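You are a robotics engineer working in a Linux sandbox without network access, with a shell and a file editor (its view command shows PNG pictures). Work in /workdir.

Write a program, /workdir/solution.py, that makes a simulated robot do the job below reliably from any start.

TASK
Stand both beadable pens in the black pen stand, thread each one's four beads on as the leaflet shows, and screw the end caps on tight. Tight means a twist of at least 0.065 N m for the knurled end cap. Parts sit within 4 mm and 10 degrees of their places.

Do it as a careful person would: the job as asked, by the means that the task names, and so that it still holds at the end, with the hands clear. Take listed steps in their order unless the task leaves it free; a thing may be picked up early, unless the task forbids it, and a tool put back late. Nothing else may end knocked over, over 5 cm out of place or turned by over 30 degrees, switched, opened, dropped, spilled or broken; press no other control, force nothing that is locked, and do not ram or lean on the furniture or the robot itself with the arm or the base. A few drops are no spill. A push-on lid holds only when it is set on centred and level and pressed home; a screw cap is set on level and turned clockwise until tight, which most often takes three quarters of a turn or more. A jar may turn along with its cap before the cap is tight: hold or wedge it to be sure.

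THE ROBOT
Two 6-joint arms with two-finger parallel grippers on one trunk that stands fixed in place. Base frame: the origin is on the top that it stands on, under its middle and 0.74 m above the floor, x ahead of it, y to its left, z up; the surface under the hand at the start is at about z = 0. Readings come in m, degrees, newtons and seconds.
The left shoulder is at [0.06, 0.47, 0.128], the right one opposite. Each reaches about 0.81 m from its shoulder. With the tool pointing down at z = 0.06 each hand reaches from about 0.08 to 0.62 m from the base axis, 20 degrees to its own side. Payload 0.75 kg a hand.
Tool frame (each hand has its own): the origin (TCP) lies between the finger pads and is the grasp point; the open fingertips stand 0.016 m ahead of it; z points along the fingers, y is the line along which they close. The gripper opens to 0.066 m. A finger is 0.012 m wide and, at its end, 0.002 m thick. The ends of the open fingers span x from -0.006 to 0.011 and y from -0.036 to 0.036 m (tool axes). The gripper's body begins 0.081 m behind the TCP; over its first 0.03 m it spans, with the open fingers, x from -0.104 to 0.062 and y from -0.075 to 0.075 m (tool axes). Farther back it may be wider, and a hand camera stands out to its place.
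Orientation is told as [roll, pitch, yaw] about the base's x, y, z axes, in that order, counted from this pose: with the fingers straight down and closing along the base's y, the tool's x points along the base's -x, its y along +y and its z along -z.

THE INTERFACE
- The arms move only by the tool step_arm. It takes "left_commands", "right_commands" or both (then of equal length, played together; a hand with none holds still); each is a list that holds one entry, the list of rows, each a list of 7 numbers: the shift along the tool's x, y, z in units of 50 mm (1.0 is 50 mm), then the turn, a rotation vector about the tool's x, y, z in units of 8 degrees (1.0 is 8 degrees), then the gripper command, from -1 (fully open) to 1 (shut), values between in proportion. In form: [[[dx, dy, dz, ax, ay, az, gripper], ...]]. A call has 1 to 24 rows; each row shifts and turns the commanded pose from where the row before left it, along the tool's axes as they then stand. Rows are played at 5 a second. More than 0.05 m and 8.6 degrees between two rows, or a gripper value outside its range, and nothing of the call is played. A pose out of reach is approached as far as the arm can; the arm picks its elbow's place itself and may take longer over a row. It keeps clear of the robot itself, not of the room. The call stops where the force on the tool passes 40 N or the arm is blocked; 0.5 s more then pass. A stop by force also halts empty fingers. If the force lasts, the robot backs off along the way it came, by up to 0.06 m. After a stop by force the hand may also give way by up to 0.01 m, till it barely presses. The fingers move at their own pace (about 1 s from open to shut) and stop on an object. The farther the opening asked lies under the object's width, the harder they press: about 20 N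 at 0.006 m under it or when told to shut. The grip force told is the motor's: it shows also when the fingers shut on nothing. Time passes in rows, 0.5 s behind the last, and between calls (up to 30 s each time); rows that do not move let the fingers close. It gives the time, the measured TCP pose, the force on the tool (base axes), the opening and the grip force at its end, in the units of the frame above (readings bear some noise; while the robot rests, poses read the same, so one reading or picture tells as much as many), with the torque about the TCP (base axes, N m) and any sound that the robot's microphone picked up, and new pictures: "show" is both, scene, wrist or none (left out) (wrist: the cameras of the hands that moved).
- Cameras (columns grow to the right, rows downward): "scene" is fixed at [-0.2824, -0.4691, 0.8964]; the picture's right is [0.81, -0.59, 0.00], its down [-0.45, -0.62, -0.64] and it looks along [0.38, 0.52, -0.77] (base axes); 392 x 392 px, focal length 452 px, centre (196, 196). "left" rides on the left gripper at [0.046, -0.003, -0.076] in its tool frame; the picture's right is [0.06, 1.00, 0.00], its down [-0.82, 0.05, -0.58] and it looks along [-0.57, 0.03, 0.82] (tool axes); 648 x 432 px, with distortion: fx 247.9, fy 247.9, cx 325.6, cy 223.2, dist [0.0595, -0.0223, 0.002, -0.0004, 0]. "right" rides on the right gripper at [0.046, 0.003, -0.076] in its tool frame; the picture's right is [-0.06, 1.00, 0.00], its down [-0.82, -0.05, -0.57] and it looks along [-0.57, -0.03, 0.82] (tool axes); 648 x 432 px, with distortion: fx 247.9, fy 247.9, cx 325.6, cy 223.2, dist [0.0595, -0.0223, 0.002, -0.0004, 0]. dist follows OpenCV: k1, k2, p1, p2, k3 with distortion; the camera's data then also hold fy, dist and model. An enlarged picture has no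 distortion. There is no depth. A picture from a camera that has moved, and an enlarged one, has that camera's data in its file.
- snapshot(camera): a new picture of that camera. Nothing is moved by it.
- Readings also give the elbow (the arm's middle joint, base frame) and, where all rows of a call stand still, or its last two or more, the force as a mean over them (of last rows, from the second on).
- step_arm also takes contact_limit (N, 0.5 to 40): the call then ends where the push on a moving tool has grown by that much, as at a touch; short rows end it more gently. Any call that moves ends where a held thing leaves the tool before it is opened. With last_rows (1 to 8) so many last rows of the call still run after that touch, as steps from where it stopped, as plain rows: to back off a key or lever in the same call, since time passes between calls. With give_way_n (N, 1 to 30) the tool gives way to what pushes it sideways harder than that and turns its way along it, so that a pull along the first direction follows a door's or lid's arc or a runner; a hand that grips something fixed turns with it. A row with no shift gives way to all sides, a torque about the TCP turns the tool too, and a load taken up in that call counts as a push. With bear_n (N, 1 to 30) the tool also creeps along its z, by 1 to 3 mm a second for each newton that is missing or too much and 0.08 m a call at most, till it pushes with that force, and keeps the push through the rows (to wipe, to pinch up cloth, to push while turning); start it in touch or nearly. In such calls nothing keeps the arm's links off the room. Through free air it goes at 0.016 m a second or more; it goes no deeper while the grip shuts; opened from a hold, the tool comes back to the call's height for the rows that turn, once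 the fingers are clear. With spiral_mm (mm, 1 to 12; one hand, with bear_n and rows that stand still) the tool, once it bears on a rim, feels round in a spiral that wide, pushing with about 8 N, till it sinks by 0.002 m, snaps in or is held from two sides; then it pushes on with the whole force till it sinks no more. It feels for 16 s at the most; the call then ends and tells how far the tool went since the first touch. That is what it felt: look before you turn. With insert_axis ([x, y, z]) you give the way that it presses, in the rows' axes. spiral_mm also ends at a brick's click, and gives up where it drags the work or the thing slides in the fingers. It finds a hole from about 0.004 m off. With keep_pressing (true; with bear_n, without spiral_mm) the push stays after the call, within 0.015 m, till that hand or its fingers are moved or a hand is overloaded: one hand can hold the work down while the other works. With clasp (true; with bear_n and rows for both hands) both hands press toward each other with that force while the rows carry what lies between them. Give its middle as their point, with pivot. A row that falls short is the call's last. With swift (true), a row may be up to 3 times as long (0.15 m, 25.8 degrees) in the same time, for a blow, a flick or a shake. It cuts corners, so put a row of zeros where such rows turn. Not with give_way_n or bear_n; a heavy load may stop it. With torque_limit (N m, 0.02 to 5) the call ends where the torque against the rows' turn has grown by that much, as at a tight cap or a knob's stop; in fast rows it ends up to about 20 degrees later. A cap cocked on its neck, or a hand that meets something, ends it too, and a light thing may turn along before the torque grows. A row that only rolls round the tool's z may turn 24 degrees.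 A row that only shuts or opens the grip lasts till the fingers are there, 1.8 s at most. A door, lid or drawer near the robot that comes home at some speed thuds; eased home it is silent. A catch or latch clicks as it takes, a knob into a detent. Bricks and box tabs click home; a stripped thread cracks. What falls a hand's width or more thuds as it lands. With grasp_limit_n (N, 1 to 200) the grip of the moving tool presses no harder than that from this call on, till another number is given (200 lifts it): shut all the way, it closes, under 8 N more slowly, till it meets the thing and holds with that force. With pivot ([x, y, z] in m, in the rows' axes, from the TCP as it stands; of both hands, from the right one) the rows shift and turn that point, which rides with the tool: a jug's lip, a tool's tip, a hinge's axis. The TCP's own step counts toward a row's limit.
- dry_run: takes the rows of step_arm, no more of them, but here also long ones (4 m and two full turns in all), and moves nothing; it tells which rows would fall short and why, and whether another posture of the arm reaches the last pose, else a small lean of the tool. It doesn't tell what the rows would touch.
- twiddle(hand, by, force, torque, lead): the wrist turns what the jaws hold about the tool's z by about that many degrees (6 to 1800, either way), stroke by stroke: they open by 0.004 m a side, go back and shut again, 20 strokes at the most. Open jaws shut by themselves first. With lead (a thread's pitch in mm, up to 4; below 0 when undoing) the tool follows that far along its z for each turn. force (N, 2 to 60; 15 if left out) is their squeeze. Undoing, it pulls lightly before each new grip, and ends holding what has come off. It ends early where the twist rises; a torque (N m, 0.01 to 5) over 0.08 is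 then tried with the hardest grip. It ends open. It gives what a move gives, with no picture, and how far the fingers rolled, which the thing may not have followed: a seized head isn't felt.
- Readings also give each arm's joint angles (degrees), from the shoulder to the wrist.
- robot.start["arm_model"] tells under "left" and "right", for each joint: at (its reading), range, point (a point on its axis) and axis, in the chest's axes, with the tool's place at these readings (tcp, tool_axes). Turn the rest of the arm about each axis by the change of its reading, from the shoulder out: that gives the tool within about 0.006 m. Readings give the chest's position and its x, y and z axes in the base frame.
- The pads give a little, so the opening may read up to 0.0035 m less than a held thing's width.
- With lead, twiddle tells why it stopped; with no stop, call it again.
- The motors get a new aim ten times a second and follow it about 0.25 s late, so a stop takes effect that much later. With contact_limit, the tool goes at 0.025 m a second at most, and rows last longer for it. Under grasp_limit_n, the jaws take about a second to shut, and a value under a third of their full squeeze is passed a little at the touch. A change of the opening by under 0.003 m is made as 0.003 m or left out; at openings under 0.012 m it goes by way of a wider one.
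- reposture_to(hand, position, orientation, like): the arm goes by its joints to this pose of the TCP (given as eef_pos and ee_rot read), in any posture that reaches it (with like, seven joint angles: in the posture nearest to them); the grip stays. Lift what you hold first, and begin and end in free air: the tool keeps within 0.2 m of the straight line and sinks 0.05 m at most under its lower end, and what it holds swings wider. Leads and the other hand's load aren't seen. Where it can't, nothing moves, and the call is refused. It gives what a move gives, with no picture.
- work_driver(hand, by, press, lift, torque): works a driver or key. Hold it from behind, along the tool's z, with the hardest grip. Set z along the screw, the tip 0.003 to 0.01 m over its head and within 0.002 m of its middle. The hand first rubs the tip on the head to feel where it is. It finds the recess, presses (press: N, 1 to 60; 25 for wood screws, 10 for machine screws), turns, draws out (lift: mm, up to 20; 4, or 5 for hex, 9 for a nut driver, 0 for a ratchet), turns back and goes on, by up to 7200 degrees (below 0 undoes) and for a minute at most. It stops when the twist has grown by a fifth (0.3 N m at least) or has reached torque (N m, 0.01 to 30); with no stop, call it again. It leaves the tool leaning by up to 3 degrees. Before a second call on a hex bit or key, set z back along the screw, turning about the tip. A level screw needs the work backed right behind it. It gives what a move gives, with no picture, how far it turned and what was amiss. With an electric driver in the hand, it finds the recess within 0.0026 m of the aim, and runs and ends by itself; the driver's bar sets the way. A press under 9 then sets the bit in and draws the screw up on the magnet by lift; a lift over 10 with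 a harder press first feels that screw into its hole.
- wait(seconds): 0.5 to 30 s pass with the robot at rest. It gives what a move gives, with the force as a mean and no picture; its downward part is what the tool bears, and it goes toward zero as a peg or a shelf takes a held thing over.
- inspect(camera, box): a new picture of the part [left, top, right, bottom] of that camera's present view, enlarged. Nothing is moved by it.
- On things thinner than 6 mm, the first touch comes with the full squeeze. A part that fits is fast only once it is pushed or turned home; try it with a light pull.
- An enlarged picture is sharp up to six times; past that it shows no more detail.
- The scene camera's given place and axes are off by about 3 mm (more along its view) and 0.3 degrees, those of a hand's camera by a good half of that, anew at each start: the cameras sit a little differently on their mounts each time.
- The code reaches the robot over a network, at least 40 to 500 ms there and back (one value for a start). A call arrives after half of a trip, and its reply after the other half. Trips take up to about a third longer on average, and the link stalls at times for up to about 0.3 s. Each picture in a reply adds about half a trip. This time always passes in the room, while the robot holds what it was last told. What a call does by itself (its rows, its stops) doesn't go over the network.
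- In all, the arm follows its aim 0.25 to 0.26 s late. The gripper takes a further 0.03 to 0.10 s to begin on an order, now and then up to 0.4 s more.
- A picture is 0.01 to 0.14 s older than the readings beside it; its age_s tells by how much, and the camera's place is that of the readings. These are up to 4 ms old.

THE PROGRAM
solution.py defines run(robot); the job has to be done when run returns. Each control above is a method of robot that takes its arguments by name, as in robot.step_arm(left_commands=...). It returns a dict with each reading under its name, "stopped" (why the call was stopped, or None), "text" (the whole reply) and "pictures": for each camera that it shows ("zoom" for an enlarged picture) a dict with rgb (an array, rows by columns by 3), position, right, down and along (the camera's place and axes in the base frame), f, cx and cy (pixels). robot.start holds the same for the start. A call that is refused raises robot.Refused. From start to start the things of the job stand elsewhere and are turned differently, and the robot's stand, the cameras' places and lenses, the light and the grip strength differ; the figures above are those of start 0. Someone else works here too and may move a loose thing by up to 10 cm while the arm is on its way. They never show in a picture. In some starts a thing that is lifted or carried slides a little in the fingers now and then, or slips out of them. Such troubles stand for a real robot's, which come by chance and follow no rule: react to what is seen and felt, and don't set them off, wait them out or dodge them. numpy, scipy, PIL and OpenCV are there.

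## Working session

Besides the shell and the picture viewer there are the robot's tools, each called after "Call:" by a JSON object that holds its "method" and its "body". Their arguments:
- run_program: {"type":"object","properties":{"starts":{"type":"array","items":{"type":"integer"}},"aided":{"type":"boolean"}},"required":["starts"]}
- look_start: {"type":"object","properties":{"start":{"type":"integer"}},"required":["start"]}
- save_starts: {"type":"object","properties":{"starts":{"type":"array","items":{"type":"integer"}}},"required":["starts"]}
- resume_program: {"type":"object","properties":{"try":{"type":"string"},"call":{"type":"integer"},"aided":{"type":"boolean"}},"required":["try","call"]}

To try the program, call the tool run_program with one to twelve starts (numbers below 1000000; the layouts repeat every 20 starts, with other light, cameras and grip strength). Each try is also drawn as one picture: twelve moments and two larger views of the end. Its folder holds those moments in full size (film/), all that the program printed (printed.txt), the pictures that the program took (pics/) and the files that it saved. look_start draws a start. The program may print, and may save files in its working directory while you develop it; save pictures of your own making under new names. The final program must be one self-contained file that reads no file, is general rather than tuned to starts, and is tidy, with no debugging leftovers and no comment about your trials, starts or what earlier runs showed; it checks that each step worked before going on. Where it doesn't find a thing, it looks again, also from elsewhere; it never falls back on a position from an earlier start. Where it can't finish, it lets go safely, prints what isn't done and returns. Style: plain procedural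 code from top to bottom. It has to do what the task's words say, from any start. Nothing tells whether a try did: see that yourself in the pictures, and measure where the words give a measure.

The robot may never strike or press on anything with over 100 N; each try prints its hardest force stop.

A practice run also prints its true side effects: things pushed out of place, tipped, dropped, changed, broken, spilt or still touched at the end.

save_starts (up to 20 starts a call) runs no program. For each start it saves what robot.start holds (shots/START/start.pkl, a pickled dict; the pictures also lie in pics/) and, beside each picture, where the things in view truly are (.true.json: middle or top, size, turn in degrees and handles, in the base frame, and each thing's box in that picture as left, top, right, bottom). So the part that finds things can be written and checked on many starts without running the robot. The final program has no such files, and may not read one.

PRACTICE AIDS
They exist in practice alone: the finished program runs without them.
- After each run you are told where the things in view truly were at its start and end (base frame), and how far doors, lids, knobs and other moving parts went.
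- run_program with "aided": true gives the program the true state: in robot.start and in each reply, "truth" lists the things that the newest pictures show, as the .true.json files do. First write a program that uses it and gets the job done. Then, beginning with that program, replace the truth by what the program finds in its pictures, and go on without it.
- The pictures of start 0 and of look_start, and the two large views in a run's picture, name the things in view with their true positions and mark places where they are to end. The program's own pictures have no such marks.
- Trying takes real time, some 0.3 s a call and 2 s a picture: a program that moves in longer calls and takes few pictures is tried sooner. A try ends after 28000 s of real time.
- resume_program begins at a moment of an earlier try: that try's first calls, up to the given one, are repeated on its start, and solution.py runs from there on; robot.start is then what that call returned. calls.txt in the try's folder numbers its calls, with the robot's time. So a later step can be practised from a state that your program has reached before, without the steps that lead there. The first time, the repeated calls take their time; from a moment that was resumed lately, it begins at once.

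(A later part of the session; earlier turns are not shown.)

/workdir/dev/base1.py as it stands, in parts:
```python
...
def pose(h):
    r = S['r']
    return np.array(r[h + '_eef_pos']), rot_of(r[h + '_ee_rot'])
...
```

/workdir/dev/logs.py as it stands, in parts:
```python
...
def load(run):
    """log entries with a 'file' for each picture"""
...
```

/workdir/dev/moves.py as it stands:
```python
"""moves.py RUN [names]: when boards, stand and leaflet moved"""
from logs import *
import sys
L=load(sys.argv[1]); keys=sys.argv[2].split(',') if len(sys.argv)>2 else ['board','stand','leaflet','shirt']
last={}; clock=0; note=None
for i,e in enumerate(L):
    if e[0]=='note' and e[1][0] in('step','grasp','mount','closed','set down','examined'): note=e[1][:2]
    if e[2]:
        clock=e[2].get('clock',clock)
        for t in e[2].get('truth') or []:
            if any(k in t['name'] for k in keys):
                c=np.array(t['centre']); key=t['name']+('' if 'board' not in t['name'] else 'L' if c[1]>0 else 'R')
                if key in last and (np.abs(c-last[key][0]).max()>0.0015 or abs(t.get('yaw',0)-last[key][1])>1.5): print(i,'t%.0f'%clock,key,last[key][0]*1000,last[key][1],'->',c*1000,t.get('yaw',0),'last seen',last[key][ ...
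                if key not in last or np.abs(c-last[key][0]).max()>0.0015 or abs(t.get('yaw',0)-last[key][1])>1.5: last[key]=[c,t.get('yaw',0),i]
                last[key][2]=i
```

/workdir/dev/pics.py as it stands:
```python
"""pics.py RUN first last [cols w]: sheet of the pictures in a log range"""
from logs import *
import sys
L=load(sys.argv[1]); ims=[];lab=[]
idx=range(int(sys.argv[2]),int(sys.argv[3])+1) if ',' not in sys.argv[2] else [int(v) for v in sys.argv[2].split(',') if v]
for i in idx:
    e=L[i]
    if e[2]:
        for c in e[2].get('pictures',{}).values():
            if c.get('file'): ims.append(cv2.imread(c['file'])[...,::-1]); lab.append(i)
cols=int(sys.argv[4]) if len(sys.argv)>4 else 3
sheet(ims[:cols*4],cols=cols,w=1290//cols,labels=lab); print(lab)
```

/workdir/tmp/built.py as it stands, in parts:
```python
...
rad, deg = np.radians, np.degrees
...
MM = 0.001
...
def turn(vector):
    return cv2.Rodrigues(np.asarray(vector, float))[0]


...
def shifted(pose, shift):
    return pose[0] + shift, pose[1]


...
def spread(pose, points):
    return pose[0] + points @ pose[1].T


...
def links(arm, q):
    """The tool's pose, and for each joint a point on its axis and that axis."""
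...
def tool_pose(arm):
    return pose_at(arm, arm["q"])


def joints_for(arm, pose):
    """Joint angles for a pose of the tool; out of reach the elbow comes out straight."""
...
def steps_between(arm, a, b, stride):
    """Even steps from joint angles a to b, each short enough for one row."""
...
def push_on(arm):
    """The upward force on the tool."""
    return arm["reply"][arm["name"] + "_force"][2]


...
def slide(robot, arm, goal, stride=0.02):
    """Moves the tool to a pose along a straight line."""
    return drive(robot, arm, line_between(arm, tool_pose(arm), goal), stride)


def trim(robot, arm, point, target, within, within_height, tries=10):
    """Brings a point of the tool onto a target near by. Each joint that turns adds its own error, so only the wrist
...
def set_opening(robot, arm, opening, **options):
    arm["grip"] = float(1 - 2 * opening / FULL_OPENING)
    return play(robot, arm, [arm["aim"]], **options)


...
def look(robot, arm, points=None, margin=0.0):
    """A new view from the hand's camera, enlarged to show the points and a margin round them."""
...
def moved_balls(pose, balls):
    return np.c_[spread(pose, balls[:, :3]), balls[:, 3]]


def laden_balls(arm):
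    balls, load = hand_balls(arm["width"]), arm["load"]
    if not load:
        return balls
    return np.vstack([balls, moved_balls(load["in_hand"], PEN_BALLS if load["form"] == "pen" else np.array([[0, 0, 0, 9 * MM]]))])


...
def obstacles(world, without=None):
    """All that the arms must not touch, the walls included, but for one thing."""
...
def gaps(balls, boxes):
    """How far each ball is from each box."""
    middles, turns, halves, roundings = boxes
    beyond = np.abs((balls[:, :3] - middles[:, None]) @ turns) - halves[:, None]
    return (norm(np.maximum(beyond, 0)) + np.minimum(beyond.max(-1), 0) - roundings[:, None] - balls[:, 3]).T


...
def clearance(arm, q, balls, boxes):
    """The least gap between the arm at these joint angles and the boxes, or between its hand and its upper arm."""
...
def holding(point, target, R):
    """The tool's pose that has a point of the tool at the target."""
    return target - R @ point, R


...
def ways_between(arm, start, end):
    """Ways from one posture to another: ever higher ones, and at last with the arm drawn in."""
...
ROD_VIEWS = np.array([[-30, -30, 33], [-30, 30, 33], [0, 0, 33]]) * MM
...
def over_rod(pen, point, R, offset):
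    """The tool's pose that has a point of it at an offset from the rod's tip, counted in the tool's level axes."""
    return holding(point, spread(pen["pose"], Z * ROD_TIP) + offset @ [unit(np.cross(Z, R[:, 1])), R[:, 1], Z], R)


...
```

Call:
{"method": "resume_program", "body": {"try": "027_start10", "call": 232, "aided": true}}

```text
start 10: the program ran to its end; ended at 379 s after 32 calls; force stops 0; side effects: bead yellow is still touched; picture: runs/028_start10/film.png
truly, at the start (base frame, m): black pen stand middle [0.246, -0.069, 0.024], turned 112.0 degrees; pink beadable pen middle [0.258, 0.135, 0.078], turned -90.0 degrees; purple round bead middle [0.303, -0.279, 0.008], turned 24.0 degrees; white faceted bead middle [0.127, -0.218, 0.013], turned 93.0 degrees; red round bead middle [0.234, 0.094, 0.014], turned 177.0 degrees; teal beadable pen middle [0.258, -0.245, 0.078], turned -90.0 degrees; blue round bead middle [0.173, 0.045, 0.008], turned -6.0 degrees; yellow faceted bead middle [0.193, 0.103, 0.013], turned -158.0 degrees; silver spacer bead middle [0.138, -0.277, 0.01], turned 1.0 degrees; green round bead middle [0.221, -0.187, 0.014], turned 179.0 degrees; knurled end cap middle [0.289, 0.122, 0.013], turned -172.0 degrees; knurled end cap middle [0.122, -0.337, 0.007], turned 179.0 degrees; pink t-shirt middle [0.462, -0.511, 0.026], its own corners (two of the hem, then the upper outer ends) [[0.48, -0.518, 0.001], [0.446, -0.46, 0.001], [0.424, -0.424, 0.005], [0.529, -0.584, 0.001]], the middle of its top edge [0.461, -0.396, 0.001], 24% lying open; bead board middle [0.2, -0.245, 0.025], turned -90.0 degrees; beaded pens leaflet middle [0.443, -0.163, 0.133], turned -90.0 degrees; folded teal t-shirt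 middle [0.397, 0.828, 0.031], turned -90.0 degrees
truly, at the end (base frame, m): black pen stand middle [0.246, -0.069, 0.024], turned 112.0 degrees; pink beadable pen middle [0.231, -0.032, 0.076], turned -159.0 degrees; purple round bead middle [0.231, -0.032, 0.089], turned -82.0 degrees; gold spacer bead middle [0.3, 0.046, 0.004], turned -73.0 degrees; white faceted bead middle [0.126, -0.218, 0.013], turned 93.0 degrees; red round bead middle [0.306, 0.061, 0.008], turned -85.0 degrees; teal beadable pen middle [0.261, -0.106, 0.076], turned -69.0 degrees; blue round bead middle [0.261, -0.105, 0.089], turned -52.0 degrees; yellow faceted bead middle [0.193, 0.11, 0.042], turned -165.0 degrees; silver spacer bead middle [0.137, -0.277, 0.01], turned 1.0 degrees; green round bead middle [0.22, -0.187, 0.014], turned 179.0 degrees; knurled end cap middle [0.287, 0.039, 0.007], turned -159.0 degrees; knurled end cap middle [0.122, -0.337, 0.007], turned 179.0 degrees; bead board middle [0.215, 0.134, 0.05], turned -116.0 degrees; bead board middle [0.199, -0.245, 0.025], turned -90.0 degrees; beaded pens leaflet middle [0.443, -0.163, 0.133], turned -90.0 degrees
[-0.05, 0.06, -0.06] w 16.2  ('yellow', array([193., 108.,  28.]), -167.0, 5) ('bead b', array([213., 132.,  38.]), -117.0, 6)
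roll -20 [188.8 105.8  40.8] roll -156 [0.6, 2.3, -2.9] [-0.01, 0.02, -0.05] w 16.2  ('yellow', array([193., 109.,  28.]), -149.0, 9) ('bead b', array([204., 139.,  37.]), -99.0, 6)
roll 20 [187.7 105.2  40.9] roll -137 [-0.7, -0.7, -1.2] [0.03, 0.15, 0.13] w 16.2  ('yellow', array([193., 107.,  28.]), -166.0, 7) ('bead b', array([212., 133.,  38.]), -116.0, 7)
lift [188.2 104.8  41.2] roll -137 [0.4, 1.5, -2.4] [-0.02, -0.01, -0.06] w 16.2  ('yellow', array([193., 107.,  29.]), -166.0, 7) ('bead b', array([212., 132.,  38.]), -116.0, 7)
roll 20 [187.7 105.2  43.8] roll -118 [0.7, -1.0, -2.3] [0.03, 0.11, 0.06] w 16.2  ('yellow', array([193., 107.,  31.]), 176.0, 8) ('bead b', array([221., 123.,  41.]), -135.0, 10)
roll -20 [188.3 105.2  44.8] roll -137 [-1.0, 0.1, -2.6] [0.04, -0.02, 0.02] w 16.2  ('yellow', array([193., 107.,  32.]), -167.0, 9) ('bead b', array([214., 132.,  41.]), -117.0, 9)
roll -20 [188.2 105.3  45.1] roll -157 [0.3, -1.4, -1.7] [0.04, -0.05, -0.03] w 16.2  ('yellow', array([192., 108.,  32.]), -148.0, 13) ('bead b', array([204., 138.,  40.]), -98.0, 7)
roll 20 [187.8 105.8  45.7] roll -138 [1.1, -0.6, -1.5] [0.04, 0.02, 0.01] w 16.2  ('yellow', array([192., 108.,  33.]), -166.0, 9) ('bead b', array([213., 132.,  42.]), -116.0, 11)
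lift [188.2 105.2  47.9] roll -138 [-0.7, -1.4, -2.3] [0.03, -0.05, -0.03] w 16.2  ('yellow', array([193., 107.,  35.]), -165.0, 12) ('bead b', array([214., 132.,  43.]), -116.0, 12)
roll 20 [188.  106.2  50.7] roll -119 [-0.4, -1.3, -1.6] [0.01, -0.04, 0.0] w 16.2  ('yellow', array([193., 108.,  38.]), 176.0, 11) ('bead b', array([221., 124.,  46.]), -134.0, 14)
roll -20 [188.4 106.2  52.1] roll -138 [0.5, -2.0, -1.5] [0.05, 0.04, -0.01] w 16.2  ('yellow', array([193., 108.,  39.]), -167.0, 12) ('bead b', array([214., 132.,  47.]), -117.0, 13)
roll -20 [188.3 107.1  52.6] roll -158 [0.4, 3.3, -3.3] [0.07, -0.13, -0.01] w 16.5  ('yellow', array([192., 110.,  39.]), -148.0, 14) ('bead b', array([205., 140.,  46.]), -98.0, 11)
roll 20 [188.4 107.6  52.9] roll -139 [-0.4, 2.7, -2.0] [-0.01, -0.1, 0.05] w 16.2  ('yellow', array([193., 110.,  39.]), -165.0, 13) ('bead b', array([214., 134.,  47.]), -115.0, 15)
lift [188.7 106.8  55.2] roll -139 [0.0, 1.6, -2.5] [0.0, -0.03, -0.06] w 16.2  ('yellow', array([194., 109.,  41.]), -165.0, 15) ('bead b', array([215., 133.,  49.]), -116.0, 16)
```

```bash
cd /workdir/dev; cat > an_way.py <<'E'
from lib import *
import sys
def state_at(run,index):
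    L=load(run); k=max(i for i,e in enumerate(L) if e[0]=='state' and i<=index); return L,pickle.loads(L[k][1])
if __name__=='__main__':
  for run,index,name in (('027_start11',264,'right'),('027_start18',487,'left')):
    L,world=state_at(run,index); arm=[a for a in world['arms'] if a['name']==name][0]
    boxes,balls=obstacles(world),laden_balls(arm)
    note_=L[index][1]
    if note_[3] is not None: pen=world['pens'][1]; goal=over_rod(pen,arm['load']['in_hand'][0],note_[3],ROD_VIEWS[0])
    else: goal=shifted(L[index+1][1][2][1][0],Z*.03)
    start,end=arm['q'],joints_for(arm,goal)
    print(run,deg(start),deg(end),[round(clearance(arm,q,balls,boxes)*1000,1) for q in(start,end)])
    for st in ways_between(arm,start,end):
        qs=[q for a,b in zip(st,st[1:]) for q in steps_between(arm,a,b,.012)]
        cs=[clearance(arm,q,balls,boxes) for q in qs]; k=int(np.argmin(cs)); q=qs[k]
        pose,(_,sh,el,wr,_,_),_=links(arm,q); hand=moved_balls(pose,balls)
        limbs=np.c_[np.vstack([np.linspace(wr,el,6)[1:],[.75*el+.25*sh]]),np.full(6,.045)]
        g=gaps(np.vstack([hand,limbs]),boxes); a,b=np.unravel_index(g.argmin(),g.shape)
        print('  worst %.0f at %d/%d'%(cs[k]*1000,k,len(qs)),'ball',a-len(hand),'box',b,'%.0f'%(g.min()*1000),pose[0]*1000,deg(q).round())
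E
python3 an_way.py
```

```text
027_start11 [  93.39   53.72   39.13  -21.66   85.86 -105.44] [53.55 16.92 77.2  15.17 99.57 49.27] [np.float64(12.2), np.float64(34.5)]
  worst -14 at 17/33 ball -1 box 26 -14 [217.15  -0.73 129.52] [ 72.  34.  60.  -1.  93. -21.]
  worst -14 at 17/33 ball -1 box 26 -14 [217.15  -0.73 129.52] [ 72.  34.  60.  -1.  93. -21.]
  worst -14 at 17/33 ball -1 box 26 -14 [217.15  -0.73 129.52] [ 72.  34.  60.  -1.  93. -21.]
  worst -14 at 17/33 ball -1 box 26 -14 [217.15  -0.73 129.52] [ 72.  34.  60.  -1.  93. -21.]
  worst -18 at 17/33 ball -1 box 26 -18 [213.19  -2.15 135.86] [ 72.  33.  60.  -2.  94. -23.]
  worst -18 at 17/33 ball -1 box 26 -18 [213.19  -2.15 135.86] [ 72.  33.  60.  -2.  94. -23.]
  worst -12 at 19/35 ball -1 box 26 -12 [205.94  -0.88 150.24] [ 73.  32.  59.  -3.  95. -29.]
  worst -12 at 19/35 ball -1 box 26 -12 [205.94  -0.88 150.24] [ 73.  32.  59.  -3.  95. -29.]
  worst -6 at 9/37 ball -4 box 7 -6 [ 95.71  82.45 170.  ] [  93.   41.   41.  -22.   96. -109.]
  worst -6 at 9/37 ball -4 box 7 -6 [ 95.71  82.45 170.  ] [  93.   41.   41.  -22.   96. -109.]
  worst -8 at 13/43 ball -4 box 7 -8 [ 96.92  63.93 209.96] [  93.   37.   41.  -22.  100. -111.]
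  worst -8 at 13/43 ball -4 box 7 -8 [ 96.92  63.93 209.96] [  93.   37.   41.  -22.  100. -111.]
  worst -8 at 13/52 ball -4 box 7 -8 [ 97.65  64.23 211.16] [  94.   37.   41.  -22.  100. -111.]
  worst -8 at 13/52 ball -4 box 7 -8 [ 97.65  64.23 211.16] [  94.   37.   41.  -22.  100. -111.]
  worst -7 at 12/65 ball -4 box 7 -7 [ 98.48  68.52 204.52] [  94.   38.   40.  -22.   99. -111.]
  worst -7 at 12/65 ball -4 box 7 -7 [ 98.48  68.52 204.52] [  94.   38.   40.  -22.   99. -111.]
  worst -22 at 13/84 ball -4 box 7 -22 [ 81.31  47.4  195.2 ] [  93.   32.   52.  -16.   95. -107.]
  worst -12 at 15/84 ball -4 box 7 -12 [ 90.01  44.9  224.99] [  93.   32.   46.  -19.  100. -110.]
  worst -7 at 13/92 ball -4 box 7 -7 [ 97.82  64.13 211.63] [  94.   37.   41.  -22.  100. -111.]
027_start18 [-84.3  -20.41 144.76  -1.39  54.48  -2.79] [-119.58   40.21   72.68   25.83   94.75   39.36] [np.float64(20.9), np.float64(14.6)]
  worst -50 at 19/27 ball -14 box 7 -50 [-13.29  84.69  67.03] [-111.   26.   90.   19.   85.   29.]
  worst -50 at 19/27 ball -14 box 7 -50 [-13.29  84.69  67.03] [-111.   26.   90.   19.   85.   29.]
  worst -50 at 19/27 ball -14 box 7 -50 [-13.15  84.73  70.49] [-111.   25.   90.   19.   86.   29.]
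  worst -50 at 19/27 ball -14 box 7 -50 [-13.15  84.73  70.49] [-111.   25.   90.   19.   86.   29.]
  worst -52 at 21/30 ball -7 box 7 -52 [-21.47  77.99  96.89] [-113.   25.   85.   21.   91.   33.]
  worst -57 at 23/32 ball -14 box 7 -57 [-18.36  70.09  86.05] [-111.   27.   84.   20.   89.   31.]
  worst -59 at 27/39 ball -7 box 7 -59 [-31.65  71.05 135.55] [-114.   26.   77.   23.   99.   37.]
  worst -59 at 25/37 ball -7 box 7 -59 [-27.54  65.18 126.67] [-113.   26.   77.   21.   97.   36.]
  worst -60 at 32/48 ball -14 box 7 -60 [-32.13  70.06 186.4 ] [-114.   24.   70.   24.  107.   41.]
  worst -58 at 24/45 ball -4 box 7 -58 [ 18.37  90.22 182.88] [-105.   14.   83.   16.   98.   28.]
  worst -53 at 39/58 ball -14 box 7 -53 [-42.26  63.38 233.17] [-116.   27.   58.   28.  117.   48.]
  worst -64 at 29/54 ball -4 box 7 -64 [ 17.22  85.59 234.81] [-106.   15.   72.   18.  107.   32.]
  worst -56 at 45/68 ball -15 box 7 -56 [-49.53  49.34 274.11] [-117.   29.   46.   32.  120.   57.]
  worst -65 at 35/64 ball -4 box 7 -65 [ 11.69  72.13 281.33] [-107.   17.   61.   22.  113.   39.]
  worst -60 at 51/76 ball -14 box 7 -60 [-52.65  53.35 313.54] [-119.   27.   42.   38.  121.   66.]
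  worst -60 at 47/72 ball -14 box 7 -60 [-52.65  53.35 313.54] [-119.   27.   42.   38.  121.   66.]
  worst -25 at 58/73 ball -7 box 7 -25 [-76.96  91.97 193.14] [-120.   21.   72.   19.  106.   45.]
  worst -38 at 56/75 ball -7 box 7 -38 [-72.73  82.46 236.31] [-120.   24.   61.   24.  115.   52.]
  worst -57 at 60/83 ball -7 box 7 -57 [-66.99  58.9  285.63] [-119.   27.   46.   32.  121.   62.]
```

```bash
cd /workdir/dev; python3 pics.py 027_start18 246,249,252,255,258,450,453,456,460,463,469,483 0 4; python3 show.py 027_start6 -,spot,trim,lower,twist,examine | cut -c1-150 | sed -n '/step cap pink/,$p' | head -60
```

```text
[246, 249, 252, 255, 258, 450, 453, 456, 460, 463, 469, 483]
1399 c788 t1070 step cap pink
cpu 129 pictures 523
```

View /workdir/tmp/m.png

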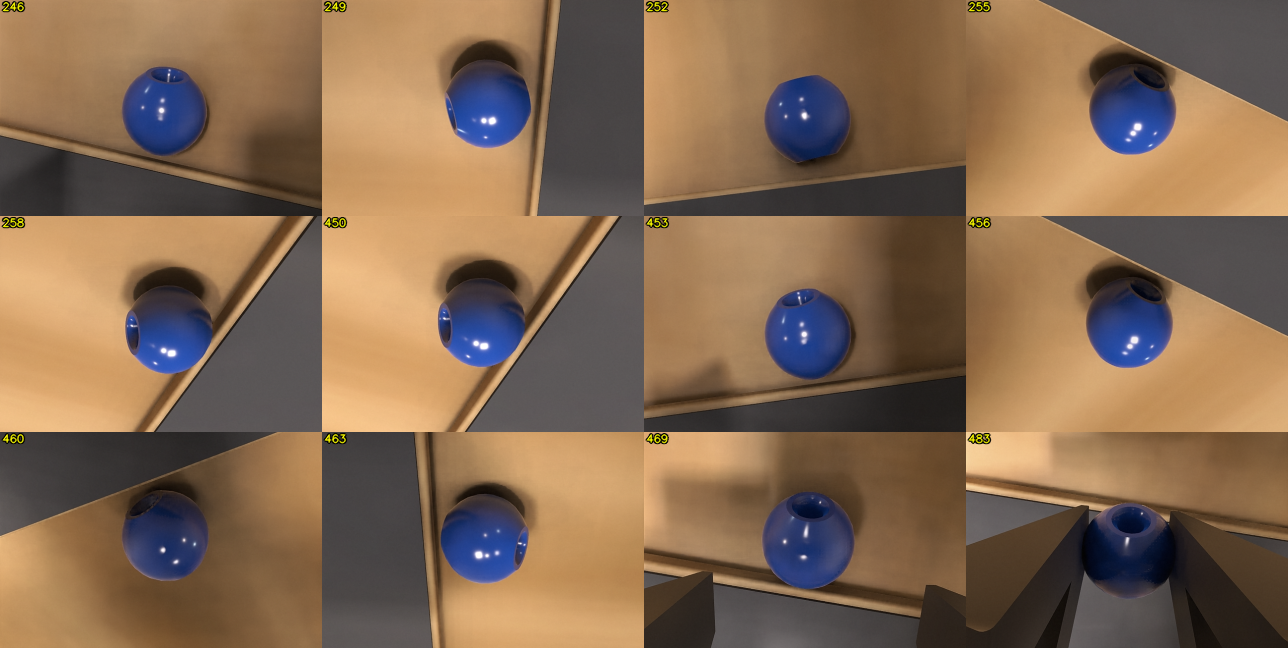

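```bash
cd /workdir/dev; python3 show.py 027_start6 -,spot,trim,lower,twist,sight,pen,load | cut -c1-150 | sed -n '/step silver/,$p' | head -90
```

```text
507 c276 t391 step silver teal
512 c280 t401 examine white (218.4 -103.3 9.2) {'cap': -21, 'faceted': -35, 'spacer': 6}
517 c284 t407 examine silver (219.7 -101.3 7.7) {'cap': -20, 'faceted': -10, 'spacer': 8}
518 c284 t407 examined silver (220.8 -100.8 7.4) t90/az-94 hole 0.68
519 c284 t407 grasp silver cost 6.29 right (220.2 -108.4 19.6) yaw-94 p20 open 32
530 c293 t424 examine silver (220.8 -100.8 7.4) {'cap': -20, 'faceted': -35, 'spacer': 15}
535 c297 t430 examine silver (219.6 -101.1 7.8) {'cap': -17, 'faceted': -12, 'spacer': 8}
536 c297 t430 examined silver (220.8 -100.9 7.5) t90/az86 hole 0.71
537 c297 t430 grasp silver cost 7.30 right (220.3 -108.5 19.7) yaw-94 p20 open 32
548 c306 t449 examine silver (220.8 -100.9 7.5) {'cap': -18, 'faceted': -31, 'spacer': 17}
553 c310 t455 examine silver (219.7 -101.3 7.8) {'cap': -18, 'faceted': -10, 'spacer': 9}
554 c310 t455 examined silver (220.7 -101.0 7.6) t90/az86 hole 0.67
555 c310 t455 grasp silver cost 8.14 right (221.5 -105.3 24.7) yaw101 p-30 open 32
571 t469 STOP step_arm stopped in row 1 (right hand): the held thing left the tool; the commanded pose is now the measured one
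572 c319 t469 closed silver False w0.0 (5.8 0.2 18.6) lean-121 skew-10
578 c324 t473 examine silver (219.8 -100.6 8.0) {'cap': -25, 'faceted': -65, 'spacer': -31}
583 c328 t479 examine silver (219.8 -100.6 8.0) {'cap': -39, 'faceted': -64, 'spacer': -39}
586 c330 t482 examine white (134.3 -149.2 13.0) {'cap': -9, 'faceted': 33, 'spacer': -8}
587 c330 t482 examined white (133.9 -148.8 13.6) t0/az-90 hole 0.19
590 c332 t484 examine cap (106.4 -210.5 7.1) {'cap': 18, 'faceted': -21, 'spacer': 9}
593 c334 t487 examine cap (106.9 -209.9 6.1) {'cap': 17, 'faceted': -23, 'spacer': 24}
596 c336 t490 examine cap (107.0 -209.6 6.8) {'cap': 23, 'faceted': -35, 'spacer': -6}
597 c336 t490 examined cap (105.9 -209.7 9.2) t0/az-90 hole 1.00
621 c350 t505 examine silver (210.7 -88.3 4.1) {'cap': 29, 'faceted': -18, 'spacer': 61}
626 c354 t511 examine silver (211.1 -89.1 3.7) {'cap': -14, 'faceted': -10, 'spacer': 41}
627 c354 t511 examined silver (211.4 -87.5 4.6) t0/az-90 hole 0.62
628 c354 t511 grasp silver cost 3.67 right (213.9 -96.7 16.8) yaw-75 p30 open 32
647 c365 t530 closed silver False w13.3 (1.6 -1.1 15.6) lean31 skew-3
653 c367 t532 mount silver right yaw165 p28 holds True
668 c378 t550 mount silver right yaw-45 p28 holds True
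683 c388 t564 mount silver right yaw135 p31 holds True
698 c398 t577 mount silver right yaw-165 p28 holds True
710 c407 t586 set down silver cost 1.04 (138.2 -53.2 18.0) yaw120 p30
723 c417 t600 examine silver (142.2 -61.6 5.0) {'spacer': 60}
728 c421 t604 examine silver (142.0 -62.1 4.0) {'spacer': 58}
729 c421 t604 examined silver (142.6 -63.0 4.9) t0/az-90 hole 0.35
730 c421 t604 grasp silver cost 0.43 right (140.5 -60.9 18.9) yaw135 p-0 open 32
745 c430 t617 closed silver False w14.1 (2.7 -1.5 13.0) lean-1 skew0
751 c432 t618 mount silver right yaw60 p-1 holds True
792 c452 t639 LOST silver (229.4 -46.0 180.9)
798 c455 t641 step white pink
799 c455 t641 grasp white cost 0.87 right (133.0 -149.3 25.0) yaw-150 p-10 open 32
812 c463 t654 closed white False w17.1 (3.3 0.0 10.3) lean-11 skew1
818 c465 t656 mount white right yaw75 p-11 holds True
856 c483 t677 LOST white (223.6 37.8 182.7)
862 c486 t679 step green teal
868 c491 t685 examine green (275.5 -143.5 14.1) {'round': 76}
869 c491 t685 examined green (275.5 -142.4 13.3) t0/az-90 hole 0.52
870 c491 t685 grasp green cost 0.43 right (275.5 -145.4 23.3) yaw-90 p-0 open 32
880 c499 t698 examine green (275.5 -142.4 13.3) {'cap': -60}
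885 c503 t704 examine green (275.5 -142.4 13.3) {'cap': -30}
910 c517 t711 examine green (197.8 -148.1 14.1) {'round': 82}
911 c517 t711 examined green (198.4 -147.4 12.5) t0/az-90 hole 0.64
912 c517 t711 grasp green cost 0.81 right (197.6 -144.5 24.0) yaw105 p-0 open 32
925 c525 t725 closed green False w16.8 (3.2 0.7 10.9) lean0 skew0
931 c527 t726 mount green right yaw60 p-0 holds True
971 c546 t745 LOST green (230.0 -41.9 181.0)
977 c549 t747 step red pink
982 c553 t756 examine red (203.6 203.7 14.1) {'round': 77}
983 c553 t756 examined red (202.5 204.3 14.0) t0/az-90 hole 0.79
984 c553 t756 grasp red cost 0.48 left (202.5 201.3 24.0) yaw-90 p-0 open 32
1002 c563 t769 closed red False w15.9 (1.8 0.2 9.7) lean1 skew-1
1008 c565 t770 mount red left yaw-60 p1 holds True
1042 c581 t788 LOST red (221.3 28.8 180.0)
1048 c584 t790 step cap teal
1052 c587 t794 examine cap (231.5 97.7 7.1) {'cap': 44}
1055 c589 t797 examine cap (232.4 99.0 7.8) {'cap': 34}
1056 c589 t797 examined cap (231.3 97.1 8.0) t92/az-86 hole 0.05
1057 c589 t797 grasp cap cost 7.21 left (230.9 102.0 18.3) yaw94 p10 open 32
1080 c602 t816 closed cap False w12.9 (3.2 -0.5 10.2) lean103 skew0
1086 c604 t817 mount cap left None holds True
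1087 c604 t817 set down cap cost 5.36 (97.4 59.2 17.6) yaw165 p10
1115 c625 t857 examine cap (101.9 58.4 9.2) {'cap': 39}
1123 c632 t871 examine cap (100.6 61.2 7.5) {'cap': 35}
1124 c632 t871 examined cap (105.4 59.0 8.3) t88/az-17 hole 1.00
1125 c632 t871 grasp cap cost 5.93 left (104.4 59.3 19.6) yaw163 p-10 open 32
1142 c642 t884 closed cap False w13.0 (3.0 -0.8 11.0) lean77 skew-0
1148 c644 t885 mount cap left None holds True
1149 c644 t885 set down cap cost 4.31 (123.9 0.3 20.4) yaw-0 p-10
1166 c658 t912 examine cap (122.0 -2.4 8.9) {'cap': 5}
1169 c660 t915 examine cap (125.3 0.6 9.5) {'cap': 57}
1174 c664 t922 examine cap (126.6 3.7 7.9) {'cap': 59}
1179 c668 t929 examine cap (126.6 4.9 6.9) {'cap': 37}
1182 c670 t932 examine cap (126.0 3.6 9.5) {'cap': 46}
1183 c670 t932 grasp cap cost 0.44 right (108.9 -209.8 20.2) yaw-0 p-0 open 32
1194 c676 t942 closed cap False w13.3 (3.2 -0.0 10.7) lean0 skew-1
1200 c678 t944 mount cap right yaw75 p-1 holds True
1232 c694 t960 LOST cap (228.1 -43.7 181.4)
1257 c714 t981 grip cap 0.0127 [-0. -0. -0.]
1293 c733 t1005 grip cap 0.0129 [ 0. -0.  0.]
```

```bash
cd /workdir/dev; python3 show.py 027_start6 519 530 | cut -c1-150; python3 show.py 027_start6 653 700 -,trim | cut -c1-150;  python3 show.py 027_start6 1399 3000 spot | awk '{gsub(/[()]/,""); if ($5>100 && $5<150 && $6>-25 && $6<25) print}' | head; python3 pics.py 027_start6 1165,1168,1173,1178,1181,522,523,524,525,665,666,680,681 0 4
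```

```text
519 c284 t407 grasp silver cost 6.29 right (220.2 -108.4 19.6) yaw-94 p20 open 32
523 c287 t415 sight silver moved (0.6 -1.8 -0.9) t90/az-94->t90/az-94 score 26 share 0.83 silver
530 c293 t424 examine silver (220.8 -100.8 7.4) {'cap': -20, 'faceted': -35, 'spacer': 15}
cpu 129 pictures 523
653 c367 t532 mount silver right yaw165 p28 holds True
664 c377 t550 pen teal n=3 (225.7 -46.6 46.2) t0/az7 share 0.61 moved (0.5 3.1 -2.7)
666 c378 t550 sight silver moved (-0.4 -1.0 -0.6) t0/az131->t4/az49 score 77 share 0.97 gold
668 c378 t550 mount silver right yaw-45 p28 holds True
678 c387 t564 pen teal n=3 (227.2 -47.4 46.0) t0/az9 share 0.51 moved (1.5 -0.8 -0.1)
680 c388 t564 sight silver moved (-0.2 -0.1 -0.1) t0/az-76->t8/az-157 score 71 share 0.96 silver
681 c388 t564 load silver (2.1 -0.5 15.8) lean31 skew-4 w13.3
683 c388 t564 mount silver right yaw135 p31 holds True
693 c397 t577 pen teal n=3 (225.9 -46.8 46.5) t1/az93 share 0.52 moved (-1.4 0.6 0.4)
695 c398 t577 sight silver moved (-1.1 -1.0 -0.5) t0/az-145->t7/az-158 score 73 share 0.95 silver
696 c398 t577 load silver (1.9 1.0 15.9) lean28 skew2 w13.3
698 c398 t577 mount silver right yaw-165 p28 holds True
cpu 129 pictures 523
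1407 c794 t1078 spot 125.0 3.0 cap 37
1467 c835 t1134 spot 125.0 1.0 cap 43
1554 c889 t1201 spot 127.0 3.0 cap 35
1593 c917 t1247 spot 126.0 3.0 cap 42
1630 c942 t1287 spot 127.0 0.0 cap 51
1678 c973 t1327 spot 124.0 2.0 cap 55
1753 c1022 t1395 spot 127.0 4.0 cap 54
1789 c1048 t1441 spot 125.0 2.0 cap 41
[1165, 1168, 1173, 1178, 1181, 522, 665]
```

View /workdir/tmp/m.png

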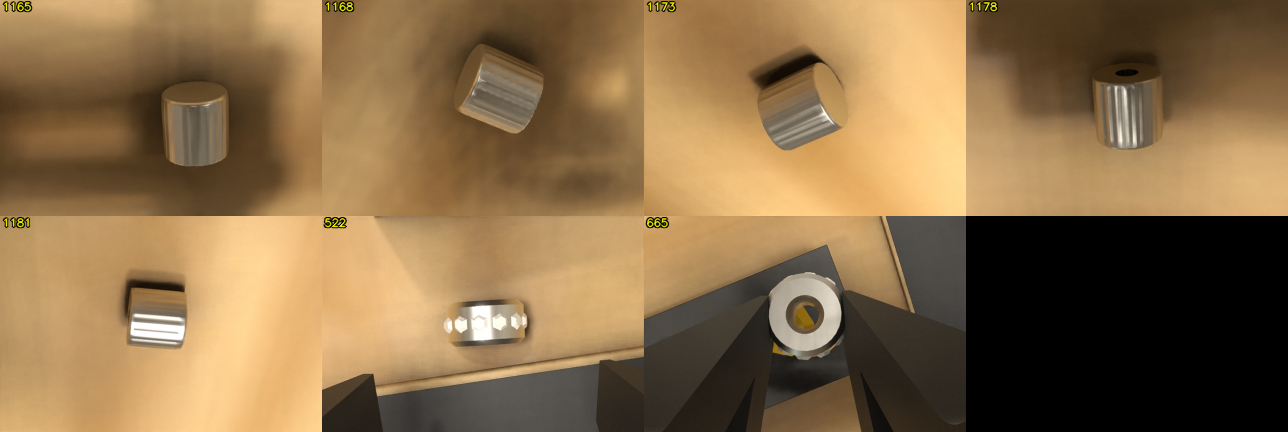

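```bash
cd /workdir/dev; python3 moves.py 027_start17 | head -12; python3 show.py 027_start17 -,spot,trim,lower,twist,sight,pen,examine | cut -c1-150 | sed -n '/step cap teal/,$p' | head -60
```

```text
681 t553 bead boardR [ 200. -195.   25.] -90.0 -> [ 201. -192.   56.] -89.0 last seen 679 ('closed', 'silver')
687 t555 bead boardR [ 201. -192.   56.] -89.0 -> [ 201. -191.   68.] -87.0 last seen 682 ('mount', 'silver')
688 t558 beaded pens leaflet [475. -67. 133.] -102.0 -> [477. -67. 133.] -101.0 last seen 687 ('mount', 'silver')
688 t558 bead boardR [ 201. -191.   68.] -87.0 -> [ 244. -174.   25.] -86.0 last seen 687 ('mount', 'silver')
1319 c740 t1088 step cap teal
1331 c749 t1109 grasp cap cost 1.62 left (258.1 123.3 24.9) yaw30 p-10 open 32
1348 c759 t1126 closed cap False w12.9 (3.5 0.7 10.5) lean-11 skew1
1352 c761 t1128 load cap (3.7 0.3 10.4) lean-12 skew1 w12.9
1354 c761 t1128 mount cap left yaw-75 p-12 holds True
1366 c770 t1138 load cap (3.0 1.8 10.2) lean-12 skew1 w12.9
1384 c777 t1146 mount cap left yaw-75 p-12 holds True
1394 c784 t1151 load cap (2.8 1.9 10.2) lean-12 skew5 w12.9
1421 c795 t1163 LOST cap (239.7 -44.1 181.2)
1450 c817 t1188 grip cap 0.0129 [-0.  0. -0.]
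1488 c837 t1213 grip cap 0.0129 [-0. -0. -0.]
1533 c860 t1242 grip cap 0.0126 [ 0.  0. -0.]
1586 c887 t1275 grip cap 0.0126 [-0.  0. -0.]
1612 c900 t1289 step cap pink
1622 c907 t1301 grasp cap cost 5.67 right (82.0 -251.5 15.9) yaw-179 p30 open 32
1635 c915 t1320 closed cap False w13.3 (4.2 0.6 10.6) lean-58 skew-2
1639 c917 t1321 load cap (5.0 -0.4 11.0) lean-58 skew-1 w13.3
1641 c917 t1321 mount cap right None holds True
1642 c917 t1321 set down cap cost 3.25 (155.6 -47.6 21.1) yaw15 p-40
1659 c929 t1344 examined cap (155.2 -46.9 8.8) t0/az-90 hole 1.00
1660 c929 t1344 grasp cap cost 0.68 left (153.7 -49.5 19.8) yaw-120 p-0 open 32
1678 c940 t1366 closed cap False w13.3 (2.7 0.2 9.3) lean2 skew-1
1682 c942 t1367 load cap (2.9 2.7 9.7) lean-1 skew5 w13.3
1684 c942 t1367 mount cap left yaw-75 p-1 holds True
1695 c950 t1374 load cap (2.2 1.6 10.4) lean-1 skew-0 w13.3
1716 c958 t1384 LOST cap (221.4 33.0 182.3)
1747 c981 t1408 grip cap 0.0126 [0. 0. 0.]
1786 c1001 t1435 grip cap 0.0126 [-0.  0. -0.]
1824 c1021 t1461 grip cap 0.0126 [-0.  0.  0.]
1860 c1040 t1486 grip cap 0.0126 [ 0.  0. -0.]
cpu 95 pictures 248
```

```bash
cd /workdir/dev; python3 show.py 027_start17 640 700 -,spot,examine| cut -c1-150; python3 pics.py 027_start17 640 690 3; python3 - <<'E'
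from logs import *
import glob
F=[]
for d in sorted(glob.glob('../runs/02[367]_start*')):
    L=load(d)
    for i,e in enumerate(L):
        if e[0]=='note' and e[1][0]=='closed' and not e[1][2] and e[1][3]>.004 and L[i+1][2]:
            n=[k for k in L[i+1][1] if 'commands' in k][0].split('_')[0]
            F.append((L[i+1][2][n+'_force'][2],L[i-1][2][n+'_force'][2],d[8:],e[1][1]))
F.sort(); print(len(F),F[:8],np.percentile([f[0] for f in F],[5,25,50,75,95]))
E
```

```text
641 c356 t518    trim (0.4 -0.4 -1.2) F0.4
642 c356 t518 lower (0.4 -0.4 -1.2) None w14.3 F[1.3, -2.3, 0.4]
643 c356 t518    trim (0.4 -0.5 -8.2) F0.4
645 c357 t519    trim (-0.2 -0.1 -0.6) F0.8
646 c357 t519 lower (-0.2 -0.1 -0.6) None w14.3 F[0.9, -1.9, 0.8]
650 c359 t521 LOST gold (221.5 34.5 179.0)
654 c362 t524 sight gold moved (0.2 -0.3 0.7) t0/az20->t0/az3 score 74 share 0.81 gold
656 c362 t524 step silver teal
666 c369 t537 examined silver (194.9 -224.3 10.9) t0/az-90 hole 0.25
667 c369 t537 grasp silver cost 0.51 right (196.4 -221.7 24.9) yaw60 p-0 open 32
671 c372 t543 sight silver moved (0.5 0.3 -0.6) t0/az-90->t0/az49 score 94 share 0.88 silver
673 c373 t544    trim (0.2 0.4 0.0) F1.7
674 c373 t544    trim (0.2 0.4 -12.0) F1.7
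676 c374 t545    trim (1.1 0.5 0.5) F0.5
678 c375 t546    trim (0.4 -0.6 0.8) F-0.5
680 c376 t552 closed silver False w16.3 (3.5 -0.8 13.3) lean1 skew0
683 c378 t553 sight silver moved (0.8 0.3 -0.8) t0/az27->t3/az120 score 64 share 0.53 silver
684 c378 t553 load silver (3.1 -0.5 13.7) lean-0 skew2 w16.3
686 c378 t553 mount silver right yaw60 p-0 holds True
694 c385 t562 pen teal n=3 (240.7 -38.5 48.6) t0/az-149 share 0.51 moved (-0.9 2.3 1.4)
696 c386 t562 sight silver moved (-1.2 -1.8 -1.1) t0/az96->t21/az56 score 10 share 0.17 silver
698 c386 t562 mount silver right yaw90 p-0 holds True
cpu 95 pictures 248
[653, 660, 664, 670, 682, 689]
295 [(-4.0, 3.0, '027_start10', 'yellow'), (-2.8, 0.4, '023_start3', 'cap'), (-2.6, 0.9, '027_start15', 'teal'), (-2.6, 1.2, '023_start8', 'pink'), (-2.6, 2.0, '026_start4', 'red'), (-2.5, 1.6, '027_start2', 'white'), (-2.5, 1.8, '027_start17', 'silver'), (-2.5, 2.0, '023_start9', 'cap')] [-2.33 -1.8  -1.5  -1.1  -0.4 ]
```

View /workdir/tmp/m.png

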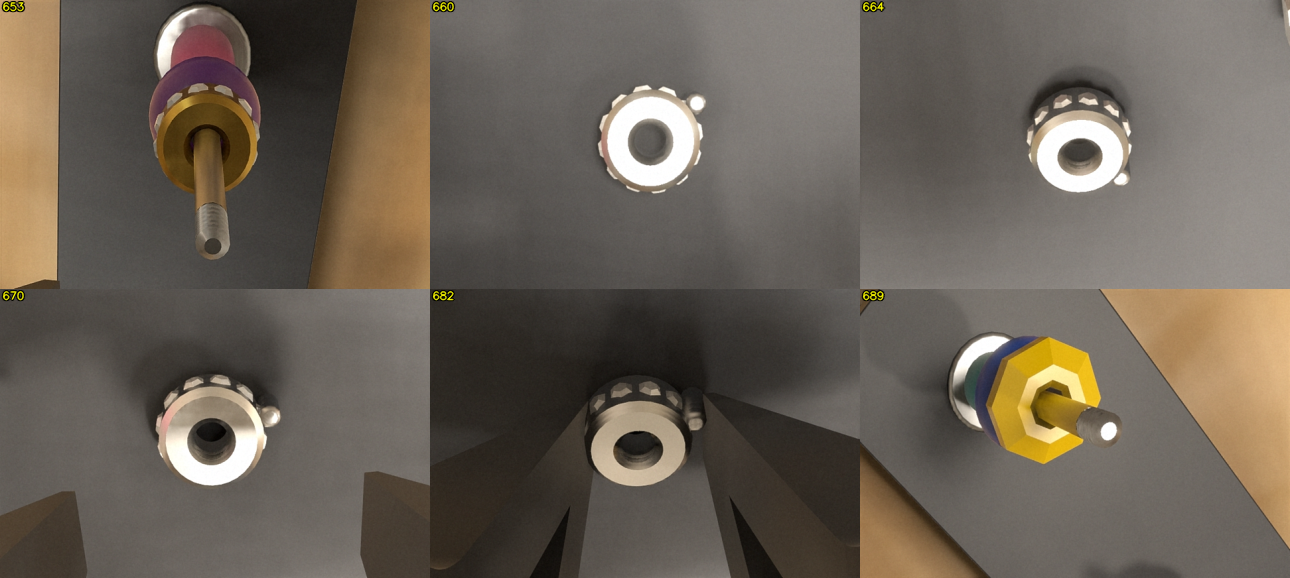

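```bash
cd /workdir/dev; python3 - <<'E'
from logs import *
import glob,collections
W=collections.defaultdict(list)
for d in sorted(glob.glob('../runs/02[367]_start*')):
    L=load(d)
    for i,e in enumerate(L):
        if e[0]=='note' and e[1][0]=='closed' and not e[1][2]: W[{'red':'round','blue':'round','green':'round','purple':'round','yellow':'fac','white':'fac','gold':'sp','silver':'sp','cap':'cap'}.get(e[1][1],'pen')].append(round(e[1][3]*1000,1))
for k,v in W.items(): v.sort(); print(k,len(v),v[:5],v[-6:])
E
cat > exp_pin.py <<'E'
def _say(tag, arm):
    r = arm['reply']; n = arm['name']; p, R = tool_pose(arm)
    T = [(t['name'][:3], *[int(v) for v in np.array(t['centre']) * 1000], t.get('yaw'), t.get('tilt')) for t in r.get('truth') or [] if 'yellow' in t['name'] or ('board' in t['name'] and t['centre'][1] > -0.1)]
    print(tag, np.round(p * 1000, 1), r[n + '_force'], r[n + '_moment'], 'w %.1f' % (arm['width'] * 1000), (r['stopped'] or '')[:50], *T)

def resumed(robot, world, last):
    arm = world['arms'][1]
    look(robot, arm)
    set_opening(robot, arm, 0.026)
    p, R = tool_pose(arm)
    hold = np.array([3, 0, 16]) * MM
    slide(robot, arm, shifted((p, R), Z * -0.002))
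    for k in range(6):
        trim(robot, arm, hold, spread((p, R), hold) - Z * 0.002 * (k + 1), 2 * MM, 1 * MM, 2); _say('down', arm)
        if push_on(arm) > 5: break
    set_opening(robot, arm, 0.0, grasp_limit_n=200); _say('shut', arm)
    p, R = tool_pose(arm)
    side = -np.sign(R[:, 1] @ [-0.45, 0.89, 0])
    tip = np.array([3, side * 9.5, 16]) * MM
    at = spread((p, R), tip) - Z * 0.004
    pivot = np.cross(Z, side * R[:, 1])
    for a in (0, 6, 12, 18, 24, 30):
        slide(robot, arm, holding(tip, at, turn(pivot * rad(a)) @ R)); _say('tilt %d' % a, arm)
    slide(robot, arm, shifted(tool_pose(arm), Z * 0.012)); _say('lift', arm)
    look(robot, arm, spread(tool_pose(arm), hold), 0.03)
E
python3 resume.py 027_start10 405 exp_pin.py
```

```text
pen 52 [10.8, 10.8, 10.8, 10.8, 10.8] [11.1, 11.1, 11.1, 11.2, 11.2, 11.2]
round 95 [15.7, 15.8, 15.9, 15.9, 15.9] [17.0, 17.0, 17.0, 17.0, 17.0, 17.1]
fac 47 [16.0, 16.0, 16.1, 16.1, 16.2] [17.2, 17.2, 17.2, 17.2, 17.3, 17.3]
sp 47 [0.0, 13.2, 13.2, 13.3, 13.3] [14.3, 14.3, 14.3, 14.3, 14.4, 16.3]
cap 55 [12.4, 12.4, 12.5, 12.5, 12.5] [13.3, 13.3, 13.3, 13.3, 13.6, 15.1]
resume try 027_start10 call 232 ('step', 'yellow', 'teal') 345.1
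```

Call:
{"method": "resume_program", "body": {"try": "027_start10", "call": 232, "aided": true}}

```text
start 10: the program ran to its end; ended at 356 s after 13 calls; force stops 0; side effects: bead yellow is still touched; picture: runs/029_start10/film.png
truly, at the start (base frame, m): black pen stand middle [0.246, -0.069, 0.024], turned 112.0 degrees; pink beadable pen middle [0.258, 0.135, 0.078], turned -90.0 degrees; purple round bead middle [0.303, -0.279, 0.008], turned 24.0 degrees; white faceted bead middle [0.127, -0.218, 0.013], turned 93.0 degrees; red round bead middle [0.234, 0.094, 0.014], turned 177.0 degrees; teal beadable pen middle [0.258, -0.245, 0.078], turned -90.0 degrees; blue round bead middle [0.173, 0.045, 0.008], turned -6.0 degrees; yellow faceted bead middle [0.193, 0.103, 0.013], turned -158.0 degrees; silver spacer bead middle [0.138, -0.277, 0.01], turned 1.0 degrees; green round bead middle [0.221, -0.187, 0.014], turned 179.0 degrees; knurled end cap middle [0.289, 0.122, 0.013], turned -172.0 degrees; knurled end cap middle [0.122, -0.337, 0.007], turned 179.0 degrees; pink t-shirt middle [0.462, -0.511, 0.026], its own corners (two of the hem, then the upper outer ends) [[0.48, -0.518, 0.001], [0.446, -0.46, 0.001], [0.424, -0.424, 0.005], [0.529, -0.584, 0.001]], the middle of its top edge [0.461, -0.396, 0.001], 24% lying open; bead board middle [0.2, -0.245, 0.025], turned -90.0 degrees; beaded pens leaflet middle [0.443, -0.163, 0.133], turned -90.0 degrees; folded teal t-shirt middle [0.397, 0.828, 0.031], turned -90.0 degrees
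truly, at the end (base frame, m): black pen stand middle [0.246, -0.069, 0.024], turned 112.0 degrees; pink beadable pen middle [0.231, -0.032, 0.076], turned -159.0 degrees; purple round bead middle [0.231, -0.032, 0.089], turned -82.0 degrees; gold spacer bead middle [0.297, 0.046, 0.004], turned -73.0 degrees; white faceted bead middle [0.126, -0.218, 0.013], turned 93.0 degrees; red round bead middle [0.199, 0.151, 0.017], turned 161.0 degrees; teal beadable pen middle [0.261, -0.106, 0.076], turned -68.0 degrees; blue round bead middle [0.261, -0.105, 0.089], turned -52.0 degrees; yellow faceted bead middle [0.192, 0.105, 0.019], turned -167.0 degrees; silver spacer bead middle [0.137, -0.277, 0.01], turned 1.0 degrees; green round bead middle [0.22, -0.187, 0.014], turned 179.0 degrees; knurled end cap middle [0.29, 0.109, 0.017], turned -179.0 degrees; knurled end cap middle [0.122, -0.337, 0.007], turned 179.0 degrees; bead board middle [0.205, 0.136, 0.029], turned -100.0 degrees; bead board middle [0.199, -0.245, 0.025], turned -90.0 degrees; beaded pens leaflet middle [0.443, -0.163, 0.133], turned -90.0 degrees
down [187.3 103.8  23.2] [-0.8, -1.1, 3.8] [-0.07, 0.01, 0.01] w 26.7  ('yel', 193, 105, 13, -161.0, 3) ('bea', 202, 137, 25, -93.0, 0)
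down [187.1 104.2  23. ] [1.0, 2.4, 5.9] [-0.14, -0.01, -0.02] w 26.7  ('yel', 193, 105, 13, -160.0, 3) ('bea', 202, 137, 25, -93.0, 0)
shut [188.2 104.3  23.4] [-0.7, 2.6, 5.2] [-0.06, -0.03, 0.04] w 16.2  ('yel', 193, 106, 13, -161.0, 3) ('bea', 202, 138, 25, -93.0, 0)
tilt 0 [188.1 104.5  23.5] [-0.6, -1.6, 7.7] [-0.14, -0.05, 0.03] w 16.5  ('yel', 193, 106, 13, -161.0, 3) ('bea', 202, 138, 25, -93.0, 0)
tilt 6 [189.6 103.9  24. ] [0.7, 5.0, 1.0] [-0.17, -0.14, -0.04] w 16.2  ('yel', 194, 107, 13, -163.0, 2) ('bea', 203, 138, 25, -94.0, 0)
tilt 12 [190.7 103.   25. ] [0.5, 3.2, 1.3] [-0.07, -0.08, 0.02] w 16.5  ('yel', 194, 106, 13, -163.0, 3) ('bea', 203, 138, 25, -95.0, 0)
tilt 18 [191.6 101.9  25.7] [0.5, 2.8, 2.8] [-0.09, -0.07, -0.03] w 16.8  ('yel', 194, 107, 13, -164.0, 3) ('bea', 204, 138, 25, -95.0, 0)
tilt 24 [192.2 100.3  25.9] [0.2, -0.3, 6.0] [-0.02, 0.15, 0.25] w 16.8  ('yel', 193, 106, 13, -164.0, 3) ('bea', 203, 138, 25, -95.0, 0)
tilt 30 [192.1  99.1  26.6] [2.7, 5.0, 1.8] [-0.27, -0.06, 0.13] w 16.5  ('yel', 192, 106, 14, -165.0, 3) ('bea', 204, 137, 25, -97.0, 0)
lift [191.9  97.3  32.3] [-2.0, -0.3, -2.5] [0.04, 0.12, 0.22] w 16.2  ('yel', 192, 105, 19, -167.0, 4) ('bea', 205, 136, 29, -100.0, 3)
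```

```bash
cd /workdir/dev; python3 - <<'E'
s=open('exp_pin.py').read()
s=s[:s.index('def resumed')]+'''def resumed(robot, world, last):
    arm = world['arms'][1]
    look(robot, arm)
    set_opening(robot, arm, 0.0, grasp_limit_n=200); _say('shut', arm)
    p, R = tool_pose(arm)
    away = np.array([0.45, -0.89, 0])
    hold = np.array([3, 0, 11]) * MM
    at = spread((p, R), hold)
    for a, down, out in [(0, 8, 0), (0, 16, 0)] + [(a, 16, 6) for a in (20, -20, 20, -20, 20, -20, 0)] + [(0, 0, 4), (0, -12, 4)]:
        slide(robot, arm, holding(hold, at - Z * down * MM + away * out * MM, turn(Z * rad(a)) @ R)); _say('%d %d %d' % (a, down, out), arm)
    look(robot, arm, spread(tool_pose(arm), hold), 0.03)
'''
open('exp_pin.py','w').write(s)
E
python3 resume.py 027_start10 405 exp_pin.py
```

```text
resume try 027_start10 call 232 ('step', 'yellow', 'teal') 345.1
```

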